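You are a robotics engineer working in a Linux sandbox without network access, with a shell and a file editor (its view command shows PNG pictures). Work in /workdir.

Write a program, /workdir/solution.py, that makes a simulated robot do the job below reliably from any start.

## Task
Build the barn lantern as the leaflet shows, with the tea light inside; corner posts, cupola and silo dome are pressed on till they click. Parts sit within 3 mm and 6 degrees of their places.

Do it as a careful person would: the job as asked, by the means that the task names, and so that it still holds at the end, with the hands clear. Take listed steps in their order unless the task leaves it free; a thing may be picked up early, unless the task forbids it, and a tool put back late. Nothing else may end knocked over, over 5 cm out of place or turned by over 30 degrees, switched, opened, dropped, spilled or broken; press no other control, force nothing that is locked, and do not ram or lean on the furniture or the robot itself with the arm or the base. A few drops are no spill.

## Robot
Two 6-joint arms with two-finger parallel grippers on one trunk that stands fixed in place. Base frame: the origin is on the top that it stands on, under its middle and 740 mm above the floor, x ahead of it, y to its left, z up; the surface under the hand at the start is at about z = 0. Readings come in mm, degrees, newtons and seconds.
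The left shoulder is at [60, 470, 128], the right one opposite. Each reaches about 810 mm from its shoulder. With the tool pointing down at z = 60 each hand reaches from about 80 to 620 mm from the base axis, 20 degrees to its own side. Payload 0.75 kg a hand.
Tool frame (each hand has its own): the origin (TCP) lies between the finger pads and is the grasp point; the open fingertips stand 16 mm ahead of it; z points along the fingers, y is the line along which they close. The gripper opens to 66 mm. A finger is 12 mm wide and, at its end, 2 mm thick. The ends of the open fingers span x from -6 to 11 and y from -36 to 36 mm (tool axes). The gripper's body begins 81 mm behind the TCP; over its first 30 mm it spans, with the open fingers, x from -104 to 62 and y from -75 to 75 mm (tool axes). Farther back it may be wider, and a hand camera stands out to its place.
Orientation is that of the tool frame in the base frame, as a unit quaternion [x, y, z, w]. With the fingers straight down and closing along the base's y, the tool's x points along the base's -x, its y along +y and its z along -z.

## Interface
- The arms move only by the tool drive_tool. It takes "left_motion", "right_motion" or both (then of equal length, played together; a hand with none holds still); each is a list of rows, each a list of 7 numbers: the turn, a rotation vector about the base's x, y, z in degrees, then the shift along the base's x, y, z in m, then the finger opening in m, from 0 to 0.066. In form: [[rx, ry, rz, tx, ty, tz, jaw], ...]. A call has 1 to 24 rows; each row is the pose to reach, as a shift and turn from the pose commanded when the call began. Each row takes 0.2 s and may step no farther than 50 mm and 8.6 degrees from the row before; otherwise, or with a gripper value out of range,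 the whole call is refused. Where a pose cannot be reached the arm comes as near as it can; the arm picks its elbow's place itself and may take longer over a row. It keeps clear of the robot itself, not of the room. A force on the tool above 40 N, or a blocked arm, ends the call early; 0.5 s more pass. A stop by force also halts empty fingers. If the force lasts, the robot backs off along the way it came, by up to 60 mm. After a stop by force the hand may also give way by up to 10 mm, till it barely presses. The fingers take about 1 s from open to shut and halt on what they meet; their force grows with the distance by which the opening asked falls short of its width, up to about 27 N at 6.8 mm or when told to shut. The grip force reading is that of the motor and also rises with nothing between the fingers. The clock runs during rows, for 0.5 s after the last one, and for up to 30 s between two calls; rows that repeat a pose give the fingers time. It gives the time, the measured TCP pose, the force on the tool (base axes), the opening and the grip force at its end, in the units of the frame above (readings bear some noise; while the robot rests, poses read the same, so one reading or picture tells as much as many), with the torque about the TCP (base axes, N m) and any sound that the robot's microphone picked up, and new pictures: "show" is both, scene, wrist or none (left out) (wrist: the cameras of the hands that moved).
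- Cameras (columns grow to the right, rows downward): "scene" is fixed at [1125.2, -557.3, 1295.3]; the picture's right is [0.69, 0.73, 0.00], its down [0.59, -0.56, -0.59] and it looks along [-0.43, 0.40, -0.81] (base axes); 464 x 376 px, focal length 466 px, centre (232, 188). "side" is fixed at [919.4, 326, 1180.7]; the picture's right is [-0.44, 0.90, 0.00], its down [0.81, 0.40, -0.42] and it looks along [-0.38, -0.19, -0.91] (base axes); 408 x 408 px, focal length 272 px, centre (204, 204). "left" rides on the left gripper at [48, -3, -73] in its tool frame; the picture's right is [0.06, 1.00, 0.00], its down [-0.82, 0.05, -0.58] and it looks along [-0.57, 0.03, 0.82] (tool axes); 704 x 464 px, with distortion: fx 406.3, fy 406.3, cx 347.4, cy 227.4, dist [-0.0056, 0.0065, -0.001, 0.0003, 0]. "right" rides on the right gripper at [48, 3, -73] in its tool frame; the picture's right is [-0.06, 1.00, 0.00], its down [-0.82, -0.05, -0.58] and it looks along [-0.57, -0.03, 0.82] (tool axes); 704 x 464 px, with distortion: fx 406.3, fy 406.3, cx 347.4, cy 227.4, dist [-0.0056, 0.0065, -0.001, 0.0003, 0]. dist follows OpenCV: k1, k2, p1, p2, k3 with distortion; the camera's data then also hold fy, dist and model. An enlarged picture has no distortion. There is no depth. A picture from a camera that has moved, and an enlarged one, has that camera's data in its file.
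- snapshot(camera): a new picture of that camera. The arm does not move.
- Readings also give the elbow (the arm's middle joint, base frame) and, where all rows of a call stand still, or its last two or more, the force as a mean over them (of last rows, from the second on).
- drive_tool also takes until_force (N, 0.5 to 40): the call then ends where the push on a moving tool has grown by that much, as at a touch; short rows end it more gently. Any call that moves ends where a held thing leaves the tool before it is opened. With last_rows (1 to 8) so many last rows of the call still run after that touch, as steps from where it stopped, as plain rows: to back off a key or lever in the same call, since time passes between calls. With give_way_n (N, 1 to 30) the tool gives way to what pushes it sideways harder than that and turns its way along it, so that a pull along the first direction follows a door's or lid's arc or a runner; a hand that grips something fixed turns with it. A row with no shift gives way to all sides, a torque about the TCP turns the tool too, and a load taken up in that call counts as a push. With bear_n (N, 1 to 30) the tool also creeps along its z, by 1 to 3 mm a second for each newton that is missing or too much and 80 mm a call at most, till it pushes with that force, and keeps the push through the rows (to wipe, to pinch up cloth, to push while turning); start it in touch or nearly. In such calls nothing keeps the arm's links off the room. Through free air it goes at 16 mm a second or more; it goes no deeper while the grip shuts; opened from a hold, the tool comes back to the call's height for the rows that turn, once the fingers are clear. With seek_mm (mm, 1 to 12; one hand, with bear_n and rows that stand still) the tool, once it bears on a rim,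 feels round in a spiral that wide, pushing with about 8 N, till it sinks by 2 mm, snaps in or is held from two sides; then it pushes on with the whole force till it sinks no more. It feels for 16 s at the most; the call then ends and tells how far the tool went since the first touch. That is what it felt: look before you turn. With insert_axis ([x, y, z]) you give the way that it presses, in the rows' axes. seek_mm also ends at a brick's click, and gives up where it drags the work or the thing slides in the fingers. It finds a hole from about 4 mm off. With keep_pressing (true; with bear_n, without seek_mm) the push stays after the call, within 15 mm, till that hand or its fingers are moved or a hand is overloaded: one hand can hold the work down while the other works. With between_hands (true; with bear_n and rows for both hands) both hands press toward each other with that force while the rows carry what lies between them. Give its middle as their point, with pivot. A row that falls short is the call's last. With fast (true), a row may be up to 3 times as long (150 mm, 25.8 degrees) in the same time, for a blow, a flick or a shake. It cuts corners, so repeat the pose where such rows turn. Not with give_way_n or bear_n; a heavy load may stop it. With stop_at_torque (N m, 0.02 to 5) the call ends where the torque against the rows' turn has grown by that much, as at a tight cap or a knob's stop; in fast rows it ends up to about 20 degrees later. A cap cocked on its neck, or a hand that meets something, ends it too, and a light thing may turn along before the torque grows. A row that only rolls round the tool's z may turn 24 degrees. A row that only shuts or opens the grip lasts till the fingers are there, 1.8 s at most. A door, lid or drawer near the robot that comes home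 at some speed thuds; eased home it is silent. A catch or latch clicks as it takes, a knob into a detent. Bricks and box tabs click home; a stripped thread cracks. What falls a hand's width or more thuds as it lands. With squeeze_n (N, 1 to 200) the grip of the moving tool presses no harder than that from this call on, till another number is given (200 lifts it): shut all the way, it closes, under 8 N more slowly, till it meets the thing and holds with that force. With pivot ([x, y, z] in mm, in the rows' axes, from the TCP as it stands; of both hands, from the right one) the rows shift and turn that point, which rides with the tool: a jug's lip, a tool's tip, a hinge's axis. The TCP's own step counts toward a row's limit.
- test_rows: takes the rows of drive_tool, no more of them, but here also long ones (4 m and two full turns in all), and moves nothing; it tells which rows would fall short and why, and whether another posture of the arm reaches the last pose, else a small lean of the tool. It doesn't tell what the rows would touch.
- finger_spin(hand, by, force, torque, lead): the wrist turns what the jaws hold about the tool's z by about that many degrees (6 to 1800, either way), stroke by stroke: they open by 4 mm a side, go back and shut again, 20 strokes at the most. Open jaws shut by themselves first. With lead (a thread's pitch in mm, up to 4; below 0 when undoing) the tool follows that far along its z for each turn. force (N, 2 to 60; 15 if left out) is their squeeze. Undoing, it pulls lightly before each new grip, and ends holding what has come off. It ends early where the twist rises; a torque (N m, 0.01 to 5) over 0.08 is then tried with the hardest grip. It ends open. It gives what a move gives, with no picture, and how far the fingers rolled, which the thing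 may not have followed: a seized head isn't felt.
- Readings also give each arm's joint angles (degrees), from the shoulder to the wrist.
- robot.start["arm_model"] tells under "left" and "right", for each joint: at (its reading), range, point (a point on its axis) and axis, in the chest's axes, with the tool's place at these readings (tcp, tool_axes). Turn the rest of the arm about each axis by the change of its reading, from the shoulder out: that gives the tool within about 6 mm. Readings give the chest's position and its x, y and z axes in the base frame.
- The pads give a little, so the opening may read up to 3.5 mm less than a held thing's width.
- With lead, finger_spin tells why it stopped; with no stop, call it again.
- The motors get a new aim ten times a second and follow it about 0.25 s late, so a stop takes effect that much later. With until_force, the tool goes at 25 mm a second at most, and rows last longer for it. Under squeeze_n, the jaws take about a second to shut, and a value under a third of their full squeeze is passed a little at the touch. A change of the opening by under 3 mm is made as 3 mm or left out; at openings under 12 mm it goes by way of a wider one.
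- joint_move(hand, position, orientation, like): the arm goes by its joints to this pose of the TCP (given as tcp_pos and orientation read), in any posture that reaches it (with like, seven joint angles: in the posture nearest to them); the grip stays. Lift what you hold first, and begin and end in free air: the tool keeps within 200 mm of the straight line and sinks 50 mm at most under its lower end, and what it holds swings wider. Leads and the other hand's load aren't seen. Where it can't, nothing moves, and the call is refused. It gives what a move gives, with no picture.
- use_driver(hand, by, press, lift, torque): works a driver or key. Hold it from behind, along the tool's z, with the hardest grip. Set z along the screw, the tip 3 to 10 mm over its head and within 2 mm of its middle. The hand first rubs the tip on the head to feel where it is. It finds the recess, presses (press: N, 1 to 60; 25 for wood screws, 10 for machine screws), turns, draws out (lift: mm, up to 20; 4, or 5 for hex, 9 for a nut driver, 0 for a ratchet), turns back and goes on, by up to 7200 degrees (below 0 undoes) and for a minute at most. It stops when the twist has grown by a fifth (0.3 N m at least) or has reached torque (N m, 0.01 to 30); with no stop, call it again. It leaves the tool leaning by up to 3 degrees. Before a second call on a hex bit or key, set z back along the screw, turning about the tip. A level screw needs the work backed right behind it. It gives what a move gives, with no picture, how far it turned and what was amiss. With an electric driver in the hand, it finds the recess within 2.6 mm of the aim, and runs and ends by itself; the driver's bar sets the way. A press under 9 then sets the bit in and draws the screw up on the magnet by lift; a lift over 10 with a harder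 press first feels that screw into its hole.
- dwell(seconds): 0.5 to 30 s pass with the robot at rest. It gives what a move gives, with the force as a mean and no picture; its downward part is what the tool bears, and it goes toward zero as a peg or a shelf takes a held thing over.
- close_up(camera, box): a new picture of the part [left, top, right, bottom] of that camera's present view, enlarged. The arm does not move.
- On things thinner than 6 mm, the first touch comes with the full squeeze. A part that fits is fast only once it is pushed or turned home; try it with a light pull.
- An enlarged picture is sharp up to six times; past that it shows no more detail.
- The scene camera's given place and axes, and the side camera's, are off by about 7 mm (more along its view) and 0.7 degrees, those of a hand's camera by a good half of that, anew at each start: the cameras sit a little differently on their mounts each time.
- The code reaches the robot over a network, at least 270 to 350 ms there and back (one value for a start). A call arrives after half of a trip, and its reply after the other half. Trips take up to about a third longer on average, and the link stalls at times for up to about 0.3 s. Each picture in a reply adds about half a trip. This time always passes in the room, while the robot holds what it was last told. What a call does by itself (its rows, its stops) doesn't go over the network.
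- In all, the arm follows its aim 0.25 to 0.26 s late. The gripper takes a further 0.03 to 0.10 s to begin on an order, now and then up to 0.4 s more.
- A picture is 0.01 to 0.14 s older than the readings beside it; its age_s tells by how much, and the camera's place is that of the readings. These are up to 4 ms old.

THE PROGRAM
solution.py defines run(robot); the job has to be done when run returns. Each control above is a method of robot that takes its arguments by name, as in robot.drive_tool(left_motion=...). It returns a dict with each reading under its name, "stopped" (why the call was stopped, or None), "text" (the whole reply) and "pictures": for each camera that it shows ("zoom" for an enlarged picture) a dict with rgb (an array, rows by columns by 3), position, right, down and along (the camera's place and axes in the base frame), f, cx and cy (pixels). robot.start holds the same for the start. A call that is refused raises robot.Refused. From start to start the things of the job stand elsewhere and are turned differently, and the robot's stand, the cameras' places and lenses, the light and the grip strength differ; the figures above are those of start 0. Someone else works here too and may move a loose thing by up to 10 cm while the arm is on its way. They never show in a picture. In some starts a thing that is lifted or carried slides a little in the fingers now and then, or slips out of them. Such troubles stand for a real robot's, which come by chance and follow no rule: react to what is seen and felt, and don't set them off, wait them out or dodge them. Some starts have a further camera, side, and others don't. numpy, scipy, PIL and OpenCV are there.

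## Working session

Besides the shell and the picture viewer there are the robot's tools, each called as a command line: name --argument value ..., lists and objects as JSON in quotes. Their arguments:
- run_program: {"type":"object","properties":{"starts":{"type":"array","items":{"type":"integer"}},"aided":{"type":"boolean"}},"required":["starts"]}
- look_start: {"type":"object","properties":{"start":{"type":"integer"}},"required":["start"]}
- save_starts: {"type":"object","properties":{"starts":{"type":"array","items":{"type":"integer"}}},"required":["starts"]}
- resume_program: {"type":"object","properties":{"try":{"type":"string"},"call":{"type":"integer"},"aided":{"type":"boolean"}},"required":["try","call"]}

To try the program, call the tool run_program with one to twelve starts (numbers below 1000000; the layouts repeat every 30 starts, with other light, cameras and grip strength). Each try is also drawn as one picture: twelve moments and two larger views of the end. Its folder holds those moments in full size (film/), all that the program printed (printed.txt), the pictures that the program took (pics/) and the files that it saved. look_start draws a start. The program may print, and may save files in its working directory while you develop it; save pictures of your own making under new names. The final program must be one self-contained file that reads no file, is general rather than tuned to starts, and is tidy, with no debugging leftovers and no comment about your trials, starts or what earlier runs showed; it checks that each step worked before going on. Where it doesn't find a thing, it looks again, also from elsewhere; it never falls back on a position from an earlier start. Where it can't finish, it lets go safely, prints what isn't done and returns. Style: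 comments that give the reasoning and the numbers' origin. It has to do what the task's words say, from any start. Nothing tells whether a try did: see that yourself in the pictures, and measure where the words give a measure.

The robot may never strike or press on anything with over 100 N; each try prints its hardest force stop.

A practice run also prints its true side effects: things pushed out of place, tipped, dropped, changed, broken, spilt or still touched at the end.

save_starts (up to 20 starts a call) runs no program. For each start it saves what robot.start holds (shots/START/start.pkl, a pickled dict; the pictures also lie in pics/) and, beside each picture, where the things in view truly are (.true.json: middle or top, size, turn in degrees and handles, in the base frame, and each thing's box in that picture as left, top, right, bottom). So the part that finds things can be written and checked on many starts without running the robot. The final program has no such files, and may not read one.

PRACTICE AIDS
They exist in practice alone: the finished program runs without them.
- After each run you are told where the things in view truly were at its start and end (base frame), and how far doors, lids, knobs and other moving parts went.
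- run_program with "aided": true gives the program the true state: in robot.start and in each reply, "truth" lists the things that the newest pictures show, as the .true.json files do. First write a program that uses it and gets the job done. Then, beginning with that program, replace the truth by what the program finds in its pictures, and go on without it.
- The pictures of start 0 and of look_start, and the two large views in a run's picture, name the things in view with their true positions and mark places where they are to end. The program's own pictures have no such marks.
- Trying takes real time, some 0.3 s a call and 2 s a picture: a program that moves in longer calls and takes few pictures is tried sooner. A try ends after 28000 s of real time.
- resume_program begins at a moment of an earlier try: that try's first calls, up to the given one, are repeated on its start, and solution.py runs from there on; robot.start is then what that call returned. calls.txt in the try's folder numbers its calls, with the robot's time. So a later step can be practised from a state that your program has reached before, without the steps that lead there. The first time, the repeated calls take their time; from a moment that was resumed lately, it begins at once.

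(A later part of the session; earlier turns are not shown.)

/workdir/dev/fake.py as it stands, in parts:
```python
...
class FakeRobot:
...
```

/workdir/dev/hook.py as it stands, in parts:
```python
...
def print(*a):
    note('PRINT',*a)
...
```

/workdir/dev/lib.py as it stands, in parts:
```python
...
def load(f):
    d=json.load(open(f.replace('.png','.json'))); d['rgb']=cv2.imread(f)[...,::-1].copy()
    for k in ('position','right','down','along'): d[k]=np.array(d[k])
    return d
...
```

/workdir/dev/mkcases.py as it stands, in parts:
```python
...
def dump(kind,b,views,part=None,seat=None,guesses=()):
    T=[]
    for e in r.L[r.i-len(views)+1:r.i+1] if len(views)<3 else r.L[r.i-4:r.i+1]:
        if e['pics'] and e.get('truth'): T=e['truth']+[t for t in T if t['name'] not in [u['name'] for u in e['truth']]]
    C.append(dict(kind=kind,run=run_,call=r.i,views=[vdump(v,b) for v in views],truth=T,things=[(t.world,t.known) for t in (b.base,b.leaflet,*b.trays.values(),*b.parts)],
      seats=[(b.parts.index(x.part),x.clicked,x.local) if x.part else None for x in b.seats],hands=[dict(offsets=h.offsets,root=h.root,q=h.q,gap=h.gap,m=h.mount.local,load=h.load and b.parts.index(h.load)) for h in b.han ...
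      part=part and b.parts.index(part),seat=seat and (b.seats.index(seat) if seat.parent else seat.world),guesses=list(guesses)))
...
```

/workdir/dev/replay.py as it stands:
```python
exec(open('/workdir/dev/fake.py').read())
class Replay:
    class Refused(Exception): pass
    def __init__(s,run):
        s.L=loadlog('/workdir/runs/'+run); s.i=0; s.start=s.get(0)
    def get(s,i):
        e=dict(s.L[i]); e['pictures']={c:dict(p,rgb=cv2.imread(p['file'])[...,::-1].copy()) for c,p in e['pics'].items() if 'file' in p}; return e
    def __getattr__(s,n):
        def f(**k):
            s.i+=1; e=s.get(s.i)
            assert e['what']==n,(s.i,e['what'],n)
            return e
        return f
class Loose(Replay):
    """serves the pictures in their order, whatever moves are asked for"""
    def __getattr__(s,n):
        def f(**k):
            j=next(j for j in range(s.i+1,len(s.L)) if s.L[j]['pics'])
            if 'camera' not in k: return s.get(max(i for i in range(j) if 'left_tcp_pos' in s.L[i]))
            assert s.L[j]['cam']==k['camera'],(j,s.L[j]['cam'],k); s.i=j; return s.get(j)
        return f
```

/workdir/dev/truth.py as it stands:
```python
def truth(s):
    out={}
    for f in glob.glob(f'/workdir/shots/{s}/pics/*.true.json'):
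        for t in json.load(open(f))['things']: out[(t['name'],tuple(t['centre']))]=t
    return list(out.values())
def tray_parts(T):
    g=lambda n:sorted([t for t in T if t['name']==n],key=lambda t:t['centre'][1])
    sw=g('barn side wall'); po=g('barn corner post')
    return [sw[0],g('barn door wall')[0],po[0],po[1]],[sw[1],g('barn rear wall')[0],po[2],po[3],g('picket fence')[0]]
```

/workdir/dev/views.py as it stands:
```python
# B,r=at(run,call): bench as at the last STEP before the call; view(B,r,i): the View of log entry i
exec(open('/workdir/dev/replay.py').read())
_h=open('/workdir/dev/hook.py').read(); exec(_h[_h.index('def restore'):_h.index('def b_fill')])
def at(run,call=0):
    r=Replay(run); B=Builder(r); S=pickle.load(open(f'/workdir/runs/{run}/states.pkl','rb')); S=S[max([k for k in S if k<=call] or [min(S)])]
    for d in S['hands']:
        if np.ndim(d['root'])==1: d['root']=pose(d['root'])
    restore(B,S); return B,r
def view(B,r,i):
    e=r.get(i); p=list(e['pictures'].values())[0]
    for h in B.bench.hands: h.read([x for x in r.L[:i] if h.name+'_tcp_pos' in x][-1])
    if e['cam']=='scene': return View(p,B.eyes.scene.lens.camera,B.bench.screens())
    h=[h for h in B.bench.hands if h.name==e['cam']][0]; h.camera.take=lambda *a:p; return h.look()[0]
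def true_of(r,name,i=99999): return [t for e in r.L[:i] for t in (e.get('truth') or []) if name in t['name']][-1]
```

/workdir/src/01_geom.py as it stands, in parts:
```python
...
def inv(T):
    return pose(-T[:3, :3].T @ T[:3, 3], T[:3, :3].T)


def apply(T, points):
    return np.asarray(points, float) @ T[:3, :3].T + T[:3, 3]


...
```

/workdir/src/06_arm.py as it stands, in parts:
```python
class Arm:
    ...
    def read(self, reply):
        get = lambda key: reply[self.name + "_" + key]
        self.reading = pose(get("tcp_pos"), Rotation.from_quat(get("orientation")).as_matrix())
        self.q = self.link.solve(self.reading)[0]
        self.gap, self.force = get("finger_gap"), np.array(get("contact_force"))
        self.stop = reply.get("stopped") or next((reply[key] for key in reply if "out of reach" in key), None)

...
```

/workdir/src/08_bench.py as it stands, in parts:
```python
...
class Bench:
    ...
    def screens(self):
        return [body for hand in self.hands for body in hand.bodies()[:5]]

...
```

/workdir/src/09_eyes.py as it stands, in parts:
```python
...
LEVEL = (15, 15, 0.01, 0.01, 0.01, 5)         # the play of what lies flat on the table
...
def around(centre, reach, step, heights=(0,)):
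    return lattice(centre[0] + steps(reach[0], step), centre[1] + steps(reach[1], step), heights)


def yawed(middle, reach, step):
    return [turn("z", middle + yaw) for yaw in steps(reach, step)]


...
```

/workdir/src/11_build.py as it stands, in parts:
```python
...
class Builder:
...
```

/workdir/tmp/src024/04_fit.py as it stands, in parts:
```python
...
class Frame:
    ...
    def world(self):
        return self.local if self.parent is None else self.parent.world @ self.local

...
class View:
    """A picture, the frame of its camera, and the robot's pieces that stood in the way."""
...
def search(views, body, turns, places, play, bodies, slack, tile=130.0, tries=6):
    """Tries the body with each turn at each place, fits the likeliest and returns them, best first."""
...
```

View /workdir/tmp/a.png

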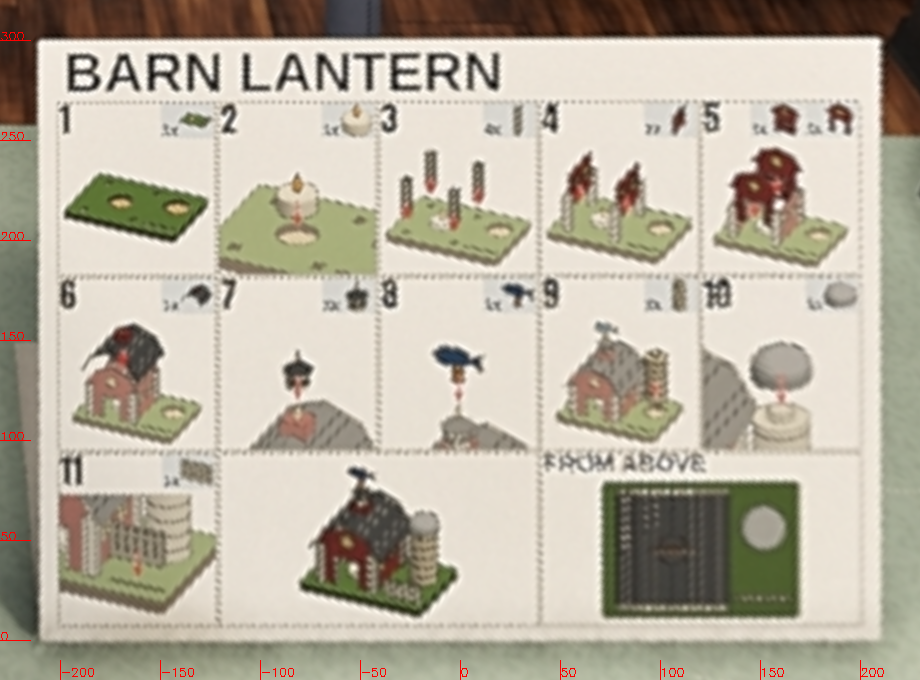

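```bash
cd /workdir && cat > dev/mkover.py <<'E'
exec(open('/workdir/dev/views.py').read())
f='/workdir/data/over.pkl'; O=pickle.load(open(f,'rb')) if os.path.exists(f) else {}
for g in sorted(glob.glob('/workdir/runs/0[2-9]*/states.pkl')):
    run_=g.split('/')[-2]
    if run_ in O or not pickle.load(open(g,'rb')) or not os.path.exists(g[:-10]+'pics'): continue
    B,r=at(run_); i=[j for j in range(1,20) if r.L[j]['cam']=='scene'][0]
    O[run_]=dict(start=r.start,pic=list(r.get(i)['pictures'].values())[0],reply=[x for x in r.L[:i] if 'left_tcp_pos' in x][-1],
      truth=[inv(B.eyes.scene.lens.camera.world)@t.world for t in (B.bench.base,B.bench.leaflet,*B.bench.trays.values())])
pickle.dump(O,open(f,'wb')); print(len(O))
E
OMP_NUM_THREADS=1 python3 dev/mkover.py
cat > dev/fixtest.py <<'E'
exec(open('/workdir/dev/fake.py').read())
import multiprocessing as mp
O=pickle.load(open('/workdir/data/over.pkl','rb'))
def one(k):
    o=O[k]; r=FakeRobot(0); r.start=o['start']; B=Builder(r); b=B.bench
    for h in b.hands: h.read(o['reply'])
    v=View(o['pic'],B.eyes.scene.lens.camera,b.screens()); out=[]
    for j,(thing,centre,reach,turns) in enumerate([(b.base,(510,0),(200,300),yawed(0,180,7.5)),(b.leaflet,(290,0),(150,250),yawed(0,33,3)),*[(t,(500,290*s),(180,250),yawed(0,36,4)) for s,t in b.trays.items()]]):
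        if str(j) not in sys.argv[1]: continue
        M=search([v],B.eyes.laden.get(thing,thing),turns,around(centre,reach,7),LEVEL,[],6,250)
        T=v.camera.world@o['truth'][j]; d=lambda m,T:np.abs(apply(m.pose-T,thing.shape.corners))[:,:2].max()
        o2=[m for m in M if d(m,M[0].pose)>25][:1]
        out.append('%s d%3.0f '%(thing.name[:4],d(M[0],T))+' '.join('%.2f/%.2f'%m[:2] for m in M[:1]+o2))
    return k[4:].ljust(8)+' | '.join(out)
if __name__=='__main__':
    with mp.Pool(2) as p: print('\n'.join(p.map(one,list(O))))
E
OMP_NUM_THREADS=1 python3 dev/fixtest.py 0123
```

```text
29
start1  base d  4 0.42/0.91 0.28/0.82 | leaf d  6 0.49/0.92 0.19/0.74 | tray d  5 0.38/0.86 0.20/0.61 | tray d  4 0.30/0.85 0.11/0.66
start13 base d 14 0.37/0.88 0.25/0.73 | leaf d 24 0.49/0.90 0.28/0.71 | tray d 10 0.34/0.88 0.16/0.67 | tray d 18 0.27/0.85 0.14/0.63
start14 base d  1 0.45/0.93 0.27/0.72 | leaf d  5 0.45/0.95 0.24/0.65 | tray d  1 0.34/0.85 0.10/0.60 | tray d  3 0.28/0.85 0.08/0.52
start15 base d 18 0.35/0.88 0.30/0.78 | leaf d 15 0.45/0.91 0.28/0.71 | tray d  6 0.29/0.83 0.16/0.53 | tray d 38 0.22/0.89 0.16/0.63
start16 base d 26 0.33/0.86 0.20/0.68 | leaf d 37 0.44/0.86 0.33/0.81 | tray d 19 0.35/0.89 0.13/0.63 | tray d 44 0.28/0.87 0.12/0.61
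start19 base d  4 0.38/0.90 0.25/0.79 | leaf d  3 0.48/0.88 0.27/0.80 | tray d  4 0.34/0.87 0.20/0.67 | tray d  9 0.26/0.88 0.19/0.49
start4  base d  4 0.42/0.91 0.26/0.75 | leaf d  4 0.42/0.95 0.16/0.65 | tray d 10 0.35/0.87 0.21/0.53 | tray d  1 0.35/0.86 0.11/0.60
start6  base d  3 0.43/0.93 0.28/0.81 | leaf d  8 0.44/0.88 0.21/0.75 | tray d  5 0.29/0.84 0.21/0.53 | tray d  2 0.35/0.90 0.10/0.53
start13 base d 14 0.37/0.89 0.23/0.82 | leaf d 23 0.49/0.90 0.28/0.71 | tray d 10 0.34/0.88 0.16/0.67 | tray d 19 0.27/0.81 0.13/0.64
start14 base d  1 0.45/0.93 0.27/0.73 | leaf d  5 0.45/0.95 0.23/0.65 | tray d  1 0.34/0.85 0.10/0.59 | tray d  3 0.28/0.85 0.13/0.58
start16 base d 26 0.33/0.86 0.20/0.66 | leaf d 37 0.45/0.86 0.33/0.81 | tray d 19 0.34/0.90 0.14/0.65 | tray d 40 0.27/0.89 0.12/0.62
start19 base d  4 0.38/0.90 0.25/0.79 | leaf d  3 0.48/0.89 0.27/0.78 | tray d  4 0.34/0.87 0.20/0.66 | tray d  9 0.27/0.86 0.15/0.56
start4  base d  4 0.42/0.91 0.26/0.75 | leaf d  4 0.42/0.95 0.21/0.62 | tray d 10 0.35/0.87 0.21/0.54 | tray d  1 0.34/0.86 0.11/0.59
start6  base d  3 0.43/0.93 0.28/0.81 | leaf d  8 0.44/0.90 0.21/0.75 | tray d  5 0.29/0.85 0.21/0.54 | tray d  2 0.35/0.90 0.10/0.51
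start11 base d  0 0.38/0.89 0.25/0.66 | leaf d  1 0.46/0.93 0.28/0.76 | tray d  2 0.34/0.85 0.18/0.67 | tray d  2 0.27/0.82 0.16/0.70
start17 base d 10 0.47/0.92 0.28/0.79 | leaf d 18 0.41/0.87 0.14/0.69 | tray d  7 0.38/0.84 0.13/0.61 | tray d 12 0.30/0.89 0.16/0.66
start18 base d  4 0.45/0.92 0.27/0.72 | leaf d 11 0.47/0.93 0.24/0.61 | tray d  3 0.37/0.86 0.13/0.61 | tray d  7 0.28/0.81 0.13/0.52
start3  base d 25 0.35/0.90 0.25/0.80 | leaf d 39 0.40/0.78 0.35/0.87 | tray d 15 0.31/0.83 0.14/0.63 | tray d 39 0.27/0.83 0.20/0.51
start30 base d  3 0.36/0.88 0.28/0.76 | leaf d  6 0.47/0.87 0.29/0.77 | tray d  3 0.23/0.88 0.15/0.52 | tray d  2 0.31/0.90 0.17/0.71
start35 base d  2 0.40/0.91 0.26/0.76 | leaf d  2 0.43/0.90 0.20/0.79 | tray d  1 0.29/0.88 0.17/0.53 | tray d  1 0.34/0.86 0.09/0.58
start37 base d  2 0.43/0.92 0.29/0.75 | leaf d  2 0.45/0.93 0.20/0.70 | tray d  5 0.30/0.88 0.16/0.72 | tray d  3 0.35/0.83 0.13/0.53
start9  base d  8 0.40/0.89 0.25/0.78 | leaf d  7 0.42/0.89 0.22/0.67 | tray d  9 0.30/0.86 0.21/0.53 | tray d  4 0.32/0.85 0.13/0.49
start32 base d  5 0.38/0.90 0.27/0.79 | leaf d  9 0.49/0.87 0.30/0.75 | tray d  6 0.32/0.89 0.13/0.64 | tray d  4 0.29/0.84 0.18/0.68
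start33 base d  6 0.44/0.92 0.26/0.73 | leaf d  8 0.44/0.95 0.14/0.57 | tray d  3 0.38/0.86 0.14/0.57 | tray d 10 0.31/0.82 0.16/0.58
start36 base d  5 0.43/0.91 0.26/0.74 | leaf d  8 0.42/0.92 0.26/0.70 | tray d  4 0.34/0.89 0.12/0.54 | tray d  8 0.30/0.85 0.10/0.54
start38 base d 13 0.41/0.90 0.22/0.73 | leaf d275 0.18/0.65 0.17/0.64 | tray d 19 0.27/0.88 0.16/0.59 | tray d  7 0.33/0.86 0.12/0.54
start40 base d  4 0.34/0.87 0.26/0.79 | leaf d  6 0.44/0.86 0.28/0.74 | tray d  3 0.23/0.86 0.15/0.58 | tray d  5 0.30/0.89 0.13/0.56
start42 base d  6 0.36/0.88 0.25/0.76 | leaf d 10 0.48/0.87 0.29/0.85 | tray d  6 0.30/0.86 0.16/0.71 | tray d  8 0.27/0.88 0.19/0.78
start46 base d 14 0.41/0.91 0.27/0.79 | leaf d 20 0.37/0.92 0.31/0.70 | tray d  8 0.38/0.92 0.22/0.65 | tray d 22 0.29/0.88 0.12/0.66
```

```bash
cd /workdir && wc -l src/*.py && cat src/01_geom.py src/05_kin.py
```

```text
    83 src/01_geom.py
   148 src/02_shape.py
   256 src/03_parts.py
   314 src/04_fit.py
    67 src/05_kin.py
   106 src/06_arm.py
   199 src/07_hand.py
   125 src/08_bench.py
   382 src/09_eyes.py
   303 src/10_plan.py
   280 src/11_build.py
    13 src/12_job.py
  2276 total
"""Builds the barn lantern in the leaflet's order, with two soft arms.

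The hands are some degrees from where they are read, and the seats take a part only from 2 mm off or less.
So nothing is done blind:

- Every thing is known as a shape, and is found by fitting the shape's lines to the edges in pictures.
- Looks at the lantern's base from many postures tell how each arm's readings are off.
- The base is moved to where both hands reach it.
- One hand holds a part over its seat, while the other one looks at both from the side. The part is then
  lowered by feel, pressed till it clicks if it is of that kind, let go, and measured in its seat.
- Whatever isn't as expected raises a Setback, which leads to a fresh look round and a new plan.
"""

import collections
import contextlib
import itertools

import cv2
import numpy as np
from scipy.optimize import least_squares, linear_sum_assignment
from scipy.sparse import csr_matrix
from scipy.sparse.csgraph import dijkstra
from scipy.spatial import ConvexHull, cKDTree
from scipy.spatial.transform import Rotation

# ----------------------------------------------------------------------------
# Poses: 4 x 4 matrices; millimetres and degrees throughout
# ----------------------------------------------------------------------------

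UP = np.array([0.0, 0.0, 1.0])


def unit(v):
    v = np.asarray(v, float)
    return v / np.maximum(np.linalg.norm(v, axis=-1, keepdims=True), 1e-12)


def pose(p=(0, 0, 0), R=np.eye(3)):
    T = np.eye(4)
    T[:3, :3], T[:3, 3] = R, p
    return T


def shift(x, y, z):
    return pose((x, y, z))


def turn(axis, degrees):
    """A turn about "x", "y" or "z"."""
    c, s = np.cos(np.radians(degrees)), np.sin(np.radians(degrees))
    i, j = {"x": (1, 2), "y": (2, 0), "z": (0, 1)}[axis]
    T = np.eye(4)
    T[i, i], T[i, j], T[j, i], T[j, j] = c, -s, s, c
    return T


def flat(x, y, z, yaw):
    return shift(x, y, z) @ turn("z", yaw)


def inv(T):
    return pose(-T[:3, :3].T @ T[:3, 3], T[:3, :3].T)


def apply(T, points):
    return np.asarray(points, float) @ T[:3, :3].T + T[:3, 3]


def twist(v):
    """The pose of a shift v[:3] and a rotation vector v[3:]."""
    return pose(v[:3], cv2.Rodrigues(np.radians(np.asarray(v[3:], float)))[0])


def untwist(T):
    return np.r_[T[:3, 3], Rotation.from_matrix(T[:3, :3]).as_rotvec(degrees=True)]


def yaw_of(T):
    return np.degrees(np.arctan2(T[1, 0], T[0, 0]))


def wrap(degrees):
    return (degrees + 180) % 360 - 180


# ----------------------------------------------------------------------------
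# The arm's kinematics
# ----------------------------------------------------------------------------

class Linkage:
    """Shoulder turn, shoulder, elbow, forearm roll, wrist bend and wrist roll of one arm.

    The angles are those of a right arm; the left arm reads its three rolls the other way.
    """
    REAL = [0, 1, 3, 4, 5, 6]  # the third of the seven joints read is a dummy

    def __init__(self, model, chest):
        points = np.array(model["point"]) + chest
        self.shoulder = points[1]
        self.upper = np.linalg.norm(points[3] - points[1])
        self.fore = np.linalg.norm(points[5] - points[3])
        self.hand = np.linalg.norm(np.array(model["tcp"]) + chest - points[5])
        s = np.sign(model["axis"][0][2])
        self.signs = np.array([s, 1, 1, s, 1, s])
        self.limits = np.array(model["range"], float)[self.REAL]
        self.crook = np.degrees(np.arctan2(60, 300))  # the elbow sits 60 mm off the 300 mm upper arm

    def to_reading(self, q):
        return np.insert(q * self.signs, 2, 0.0).tolist()

    def links(self, q):
        """Frames of the shoulder, the elbow, the wrist and the tool."""
        shoulder = pose(self.shoulder) @ turn("z", q[0]) @ turn("y", q[1] + self.crook - 90)
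        elbow = shoulder @ shift(self.upper, 0, 0) @ turn("y", q[2] - self.crook) @ turn("x", q[3])
        wrist = elbow @ shift(self.fore, 0, 0) @ turn("y", q[4])
        return shoulder, elbow, wrist, wrist @ turn("x", q[5]) @ shift(self.hand, 0, 0) @ turn("y", 90)

    def tool(self, q):
        return self.links(q)[3]

    def torques(self, q, force=(0, 0, 0), at=(0, 0, 0)):
        """Joint torques in N m from the arm's weight, and from a force at a point of the tool."""
        shoulder, elbow, wrist, tool = self.links(q)
        axes = np.array([UP, shoulder[:3, 1], shoulder[:3, 1], elbow[:3, 0], wrist[:3, 1], wrist[:3, 0]])
        pivots = np.repeat([shoulder[:3, 3], elbow[:3, 3], wrist[:3, 3]], 2, axis=0)
        # Each load's place, its force and how many joints bear it; the weights are those that explain the sag.
        loads = [(elbow[:3, 3], -6 * UP, 2), (wrist[:3, 3], -3 * UP, 3), (apply(wrist, (70, 0, 0)), -5.4 * UP, 6),
                 (apply(tool, at), force, 6)]
        return sum((np.arange(6) < n) * (np.cross(p - pivots, f) * axes).sum(1) for p, f, n in loads) / 1000

    def solve(self, T):
        """Joint angles for tool poses (elbow up, wrist bent downward), and their room in degrees.

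        The room is the least distance from a joint's limit, a stretched elbow or a straight wrist.
        """
        w = T[..., :3, 3] - self.hand * T[..., :3, 2] - self.shoulder
        azimuth, r = np.arctan2(w[..., 1], w[..., 0]), np.hypot(w[..., 0], w[..., 1])
        d = np.hypot(r, w[..., 2])
        cosine = (d * d - self.upper ** 2 - self.fore ** 2) / (2 * self.upper * self.fore)
        bend = np.arccos(np.clip(cosine, -1, 1))
        lean = np.arctan2(r, w[..., 2]) - np.arctan2(self.fore * np.sin(bend), self.upper + self.fore * np.cos(bend))
        ca, sa, cp, sp = np.cos(azimuth), np.sin(azimuth), np.sin(lean + bend), -np.cos(lean + bend)
        forearm = np.stack([ca * cp, sa * cp, -sp, -sa, ca, 0 * ca, ca * sp, sa * sp, cp], -1)
        M = forearm.reshape(T[..., :3, :3].shape) @ T[..., :3, :3]  # the tool's axes, seen from the forearm
        q = np.degrees(np.stack([azimuth, lean, bend, np.arctan2(M[..., 1, 2], -M[..., 2, 2]),
                                 np.arccos(np.clip(M[..., 0, 2], -1, 1)), np.arctan2(M[..., 0, 1], -M[..., 0, 0])], -1))
        q = q + (0, -self.crook, self.crook, 0, 0, 0)
        room = np.minimum(q - self.limits[:, 0], self.limits[:, 1] - q).min(-1)
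        room = np.minimum(room, np.minimum(np.degrees(bend), q[..., 4]) - 15)
        return q, np.where(cosine > 1, -15 - 100 * (cosine - 1), room)
```

```bash
cd /workdir && cat src/06_arm.py src/07_hand.py
```

```text
class Arm:
    """Moves one arm to true poses, although its joints are soft, stick and are read with offsets.

    The joints' figures come from comparing their aims with their readings, free and under load.
    """
    GIVE = np.array([0.8, 0.216, 0.252, 1.1, 0.7, 2.0])   # degrees by which a joint yields to 1 N m
    STICK = np.array([0.3, 0.18, 0.1, 0.08, 0.05, 0.3])   # degrees by which it trails when unloaded
    RUB = 0.45                                            # its friction grows by this share of the load

    def __init__(self, robot, name):
        self.robot, self.name = robot, name
        self.link = Linkage(robot.start["arm_model"][name], np.array(robot.start["chest position"]))
        self.offsets, self.root = np.zeros(6), np.eye(4)  # the joints' reading errors, and how its foot is off
        self.learnt = np.zeros((3, 6))  # the lag beyond the model, for each way a joint can go
        self.read(robot.start)
        self.jaw = min(self.gap, 66.0)
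        self.aim = self.link.tool(self.q - self.lag(self.q, np.zeros(6, int)))
        self.aim_known = False

    def read(self, reply):
        get = lambda key: reply[self.name + "_" + key]
        self.reading = pose(get("tcp_pos"), Rotation.from_quat(get("orientation")).as_matrix())
        self.q = self.link.solve(self.reading)[0]
        self.gap, self.force = get("finger_gap"), np.array(get("contact_force"))
        self.stop = reply.get("stopped") or next((reply[key] for key in reply if "out of reach" in key), None)

    def place(self, q):
        return self.root @ self.link.tool(q + self.offsets)

    @property
    def tool(self):
        return self.place(self.q)

    def solve(self, T):
        q, room = self.link.solve(inv(self.root) @ T)
        return q - self.offsets, room

    def lag(self, q, way, force=(0, 0, 0), at=(0, 0, 0)):
        """How far the joints rest off their aim after going that way (1, -1, or 0 to stay put)."""
        sag = self.GIVE * self.link.torques(q, force, at)
        return sag - way * (self.STICK + self.RUB * np.abs(sag)) + self.learnt[way, np.arange(6)]

    def play(self, aims, **options):
        """Sends joint aims as rows, with more rows in between where a step is too long."""
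        poses, before = [], self.link.solve(self.aim)[0]
        for q in aims:
            step = untwist(inv(self.link.tool(before)) @ self.link.tool(q))
            n = int(max(np.linalg.norm(step[:3]) / 40, np.linalg.norm(step[3:]) / 7.5)) + 1
            poses += [self.link.tool(x) for x in np.linspace(before, q, n + 1)[1:]]
            before = q
        for i in range(0, len(poses), 24):
            rows = [[*untwist(T @ inv(self.aim))[3:], *(T - self.aim)[:3, 3] / 1000, self.jaw / 1000]
                    for T in poses[i:i + 24]]
            self.read(self.robot.drive_tool(**{self.name + "_motion": np.array(rows).tolist()}, **options))
            self.aim = poses[i:i + 24][-1]
            if self.stop:
                self.aim, self.aim_known = self.link.tool(self.q - self.lag(self.q, np.zeros(6, int))), False
                return False
        return True

    def find_aim(self):
        """Rows count from the last aim, which isn't told; a joint move sets it outright."""
        self.read(self.robot.joint_move(hand=self.name, position=self.aim[:3, 3].tolist(),
                                        orientation=Rotation.from_matrix(self.aim[:3, :3]).as_quat().tolist(),
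                                        like=self.link.to_reading(self.q)))
        self.aim_known = True

    def follow(self, path, push=0.0, still=0.03, **options):
        """Leads the joints along a path, each aimed ahead by as much as it will trail.

        With push, they are aimed further by as much as they yield when the fingertips press down so hard.
        """
        aims, before = [], self.q
        for q in path:
            way = (np.sign(q - before) * (np.abs(q - before) > still)).astype(int)
            aims.append(q - self.lag(q, way, push * UP, PAD))
            before = np.where(way != 0, q, before)
        self.way = way
        return self.play(aims, **options)

    def straight(self, T, step=8.0, **options):
        start = self.tool
        v = untwist(inv(start) @ T)
        n = int(max(np.linalg.norm(v[:3]) / step, np.linalg.norm(v[3:]) / 5)) + 1
        return self.follow([self.solve(start @ twist(v * (i + 1) / n))[0] for i in range(n)], **options)

    def settle(self, T, at=PAD, within=0.8):
        """Corrects until a point of the tool is about that near its place, and tells whether it is.

        Every move scatters by more than half a millimetre, so each try is content with a little less.
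        """
        goal = self.solve(T)[0]
        for patience in np.linspace(1, 4, 14):
            self.learnt[self.way, np.arange(6)] += np.clip(0.3 * (self.q - goal), -0.15, 0.15) * (self.way != 0)
            if np.linalg.norm((apply(self.tool, at) - apply(T, at)) * (1, 1, 0.6)) < within * patience:
                return True
            if self.force[2] > 18:  # it rests on something; friction alone shows as 10 N at most in this direction
                break
            self.follow([goal])
        return False

    def fingers(self, jaw, **options):
        self.jaw = float(np.clip(jaw, 0, 66))
        self.play([self.link.solve(self.aim)[0]], **options)


# ----------------------------------------------------------------------------
# Hands: an arm with its body and camera, which finds its way among the things
# ----------------------------------------------------------------------------

class Setback(Exception):
    """Something didn't go as planned; a fresh look and another try may help."""


def separation(these, those, enough=30.0):
    """The least distance between two sets of bodies, less what they are grown by."""
    least, those = enough, [(b, inv(b.world)) for b in those]
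    for a in these:
        A = a.world
        for b, back in those:
            T, spare = back @ A, a.grow + b.grow
            reach = (np.abs(T[:3, :3]) @ (a.shape.high - a.shape.low) + b.shape.high - b.shape.low) / 2
            if (np.abs(apply(T, a.shape.middle) - b.shape.middle) - reach).max() - spare < least:
                least = min(least, b.shape.distance(apply(T, a.shape.cloud)).min() - spare,
                            a.shape.distance(apply(inv(T), b.shape.cloud)).min() - spare)
    return least


def gripper(tool, gap):
    """The two fingers and the palm on a tool frame."""
    return [Frame(shift(0, side * gap / 2, 0), tool, FINGERS[side], 0.5) for side in (-1, 1)] + [
        Frame(np.eye(4), tool, PALM, 3)]


class Camera:
    def __init__(self, robot, name, frame):
        self.robot, self.name = robot, name
        self.lens = View(robot.start["pictures"][name], frame)

    def take(self, point=None, half=0.0):
        """A new picture: all of it, or enlarged to show half mm on every side of a point."""
        share = 1 if point is None else max(2 * half * self.lens.scale(point) / self.lens.size[1], 1 / 6)
        if share > 0.8:
            return self.robot.snapshot(camera=self.name)["pictures"][self.name]
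        size = np.round(self.lens.size * share)
        corner = np.clip(np.round(self.lens.project([point])[0] - size / 2), 0, self.lens.size - size)
        box = [int(edge) for edge in (*corner, *(corner + size))]
        return self.robot.close_up(camera=self.name, box=box)["pictures"]["zoom"]


class Hand(Arm):
    PACE = np.array([3.5, 3.5, 4.5, 7, 7, 7])  # degrees a row; about 180 mm a second at the tool
    MARGIN = 25.0                              # at that pace it strays from its way by up to 15 mm

    def __init__(self, robot, name, bench):
        self.frame, self.bench, self.load = Frame(np.eye(4)), bench, None
        super().__init__(robot, name)
        self.told_mount = inv(self.reading) @ camera_pose(robot.start["pictures"][name])
        self.mount = Frame(self.told_mount, self.frame)
        self.camera = Camera(robot, name, self.mount)
        # Above its own side of the table, where it hides nothing and is in nobody's way.
        self.rest = self.solve(shift(330, 1.1 * self.link.shoulder[1], 280) @ turn("y", 180))[0]

    def read(self, reply):
        super().read(reply)
        self.frame.local = self.tool
        self.bench.clicked |= any(word in str(reply.get("heard")) for word in ("snap", "click"))

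    def play(self, aims, **options):
        """As the arm's, but a stop or a lost load is a setback."""
        stop = None if super().play(aims, **options) else self.stop
        if stop and self.load:
            super().play([self.link.solve(self.aim)[0]] * 6)  # time for empty fingers to shut
        if self.load and self.gap < 1.5:
            part = self.drop_load()
            fall = apply(part.world, part.shape.cloud)[:, 2].min() - self.bench.ground(part.middle[None])[0]
            part.local, part.doubted = shift(0, 0, -max(fall, 0)) @ part.local, True
            raise Setback(f"the {part.name} has slipped out of the {self.name} hand")
        if stop:
            raise Setback(f"the {self.name} arm has stopped: {stop}")

    def sink(self, home, at, pushes, until=-2.5):
        """Leads a point of the tool straight down toward its place at the pose home, or to a height above that.

        Whenever it doesn't get on, the next of the pushes is used. It ends at a click. Returns the height left.
        """
        height = lambda: (apply(self.tool, at) - apply(home, at))[2]
        for push in pushes:
            while (before := height()) > until and not self.bench.clicked:
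                step = 2 if before < until + 14 else 6
                self.straight(shift(0, 0, before - step) @ home, 3, push=push)
                if before - height() < 0.7:
                    break
        return height()

    def drop_load(self):
        part, self.load = self.load, None
        part.put(part.world)
        return part

    def bodies(self, q=None, gap=None):
        """The arm's pieces, and what it carries, as they stand now or would at q."""
        q = self.q if q is None else q
        shoulder, elbow, _, tool = (self.root @ T for T in self.link.links(q + self.offsets))
        load = [Frame(tool @ self.load.local, None, self.load.shape)] if self.load else []
        return [*gripper(Frame(tool), self.gap if gap is None else gap),
                Frame(elbow, None, FOREARM, 4), Frame(shoulder, None, UPPER_ARM, 4), *load]

    def clearance(self, q, gap=None, ignore=(), enough=30.0):
        things = [body for body in self.bench.obstacles() if body not in ignore]
        if self.other not in ignore:
            things += [Frame(body.world, None, body.shape, body.grow + 10) for body in self.other.bodies()]
        return separation(self.bodies(q, gap), things, enough)

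    def strain(self, T):
        """How awkward these tool poses are for the arm: 0 is easy, infinite is out of reach."""
        q, room = self.solve(T)
        cost = (np.clip(10 - room, 0, None) / 8) ** 2 + (q[..., 3] / 85) ** 4
        cramped = (q[..., 2] > 150) | (q[..., 1] < -55)  # the hand would come near its own arm
        behind = np.abs(q[..., 0]) > 88                  # there the robot's trunk stands
        return np.where((room < 1) | (np.abs(q[..., 3]) > 110) | cramped | behind, np.inf, cost)

    def way_out(self, q, gap):
        """Short straight steps from a tight spot to where the hand is free. The list begins with q."""
        T, first = self.place(q), self.clearance(q, gap)
        back, inward = -T[:3, 2], unit((self.link.shoulder - T[:3, 3]) * (1, 1, 0))
        ways = [(min(first, self.MARGIN), [q])]
        for direction in (UP, back, UP + back, 2 * UP + inward, UP + 2 * inward) if first < self.MARGIN else ():
            path, room = [q], first
            while len(path) < 12 and room < self.MARGIN:
                P = pose(12 * len(path) * unit(direction)) @ T
                path = path + [self.solve(P)[0]]
                room, before = self.clearance(path[-1], gap), room
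                if self.strain(P) == np.inf or room < min(first, before, 12) - 1.5:
                    break
                ways.append((min(room, self.MARGIN), path))
        return max(ways, key=lambda way: way[0] - len(way[1]) / 2)[1]

    def route(self, goal):
        """Joint angles along a free way to goal: out of a tight spot, over raised points if need be, and in."""
        def raised(q, up, back):
            T = self.place(q)
            inward = unit((self.link.shoulder - T[:3, 3]) * (1, 1, 0))
            return np.r_[self.solve(pose(up * UP + back * inward) @ T)[0][:3], q[3:]]

        gap = max(self.gap, self.jaw)
        if self.clearance(goal, gap) < -3:
            return None
        way_out, way_in = self.way_out(self.q, gap), self.way_out(goal, gap)[::-1]
        ends = way_out[-1], way_in[0]
        first, last = (self.clearance(q, gap) for q in ends)
        lifts = [None, (50, 0), (30, 80), (100, 40), (90, 150), (170, 110), (170, 220)]
        ways = [[ends[0], *[raised(q, *lift) for q, lift in zip(ends, pair) if lift], ends[1]]
                for pair in itertools.product(lifts, lifts)]
        rows = lambda way: np.r_[0, np.cumsum(np.abs(np.diff(way, axis=0) / self.PACE).max(1))]
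        for margin, way in itertools.product((self.MARGIN, 12), sorted(ways, key=lambda way: rows(way)[-1])):
            marks = rows(way) * self.MARGIN / margin  # a narrow way is taken more slowly
            n = int(marks[-1]) + 3
            pace = np.minimum(np.minimum(np.arange(n), np.arange(n)[::-1]) + 1, 3)  # eased at both ends
            at = np.cumsum(pace) / pace.sum() * marks[-1]
            path = np.array([np.interp(at, marks, joint) for joint in np.transpose(way)]).T
            # Near its ends a way need only be as free as they are.
            need = np.minimum(margin, np.minimum(first + 3 * at, last + 3 * (marks[-1] - at))) - 2
            if path[:, 2].min() > min(25, self.q[2] - 1) and all(
                    self.clearance(q, gap, enough=least) >= least for q, least in zip(path, need)):
                return [*way_out[1:], *path, *way_in[1:]]
        return None

    def travel(self, goal):
        """Goes to these joint angles; the other hand makes way if it has to."""
        path = self.route(goal)
        if path is None and (aside := self.other.route(self.other.rest)):
            self.other.follow(aside)
            path = self.route(goal)
        if path is None:
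            raise Setback(f"the {self.name} hand finds no free way")
        self.learnt *= 0.5  # it holds only in part for another posture
        self.follow(path)

    def park(self):
        if np.abs(self.q - self.rest).max() > 5:
            self.travel(self.rest)
        if not self.aim_known:
            self.find_aim()

    def look(self, point=None, halves=(0.0,)):
        """Views from this hand. Their camera hangs on a frame of its own, the tool as it stood then."""
        pictures = [self.camera.take(point, half) for half in halves]
        self.q = self.link.solve(camera_pose(pictures[-1]) @ inv(self.told_mount))[0]
        self.frame.local = self.tool
        camera = Frame(self.mount.local, Frame(self.tool))
        return [View(picture, camera, self.bench.screens()) for picture in pictures]

    def viewpoints(self, point, distances, elevations):
        """Postures that show a point between the open fingers: joint angles, their cost and the camera's place."""
        holds = np.array([turn("z", 90 + roll) @ shift(0, 0, -d) @ turn("x", nod) @ inv(self.mount.local)
                          for roll in steps(75, 25) for d in distances for nod in (-14, 0, 14)])
        sights = np.array([pose(point) @ turn("z", a) @ turn("y", 90 + e)
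                           for a in range(0, 360, 15) for e in elevations])
        T = (sights[:, None] @ holds).reshape(-1, 4, 4)
        cost = self.strain(T) + np.resize([0, 0.2, 0.7], len(T))
        T = T[cost < 2]
        return self.solve(T)[0], cost[cost < 2], (T @ self.mount.local)[:, :3, 3]
```

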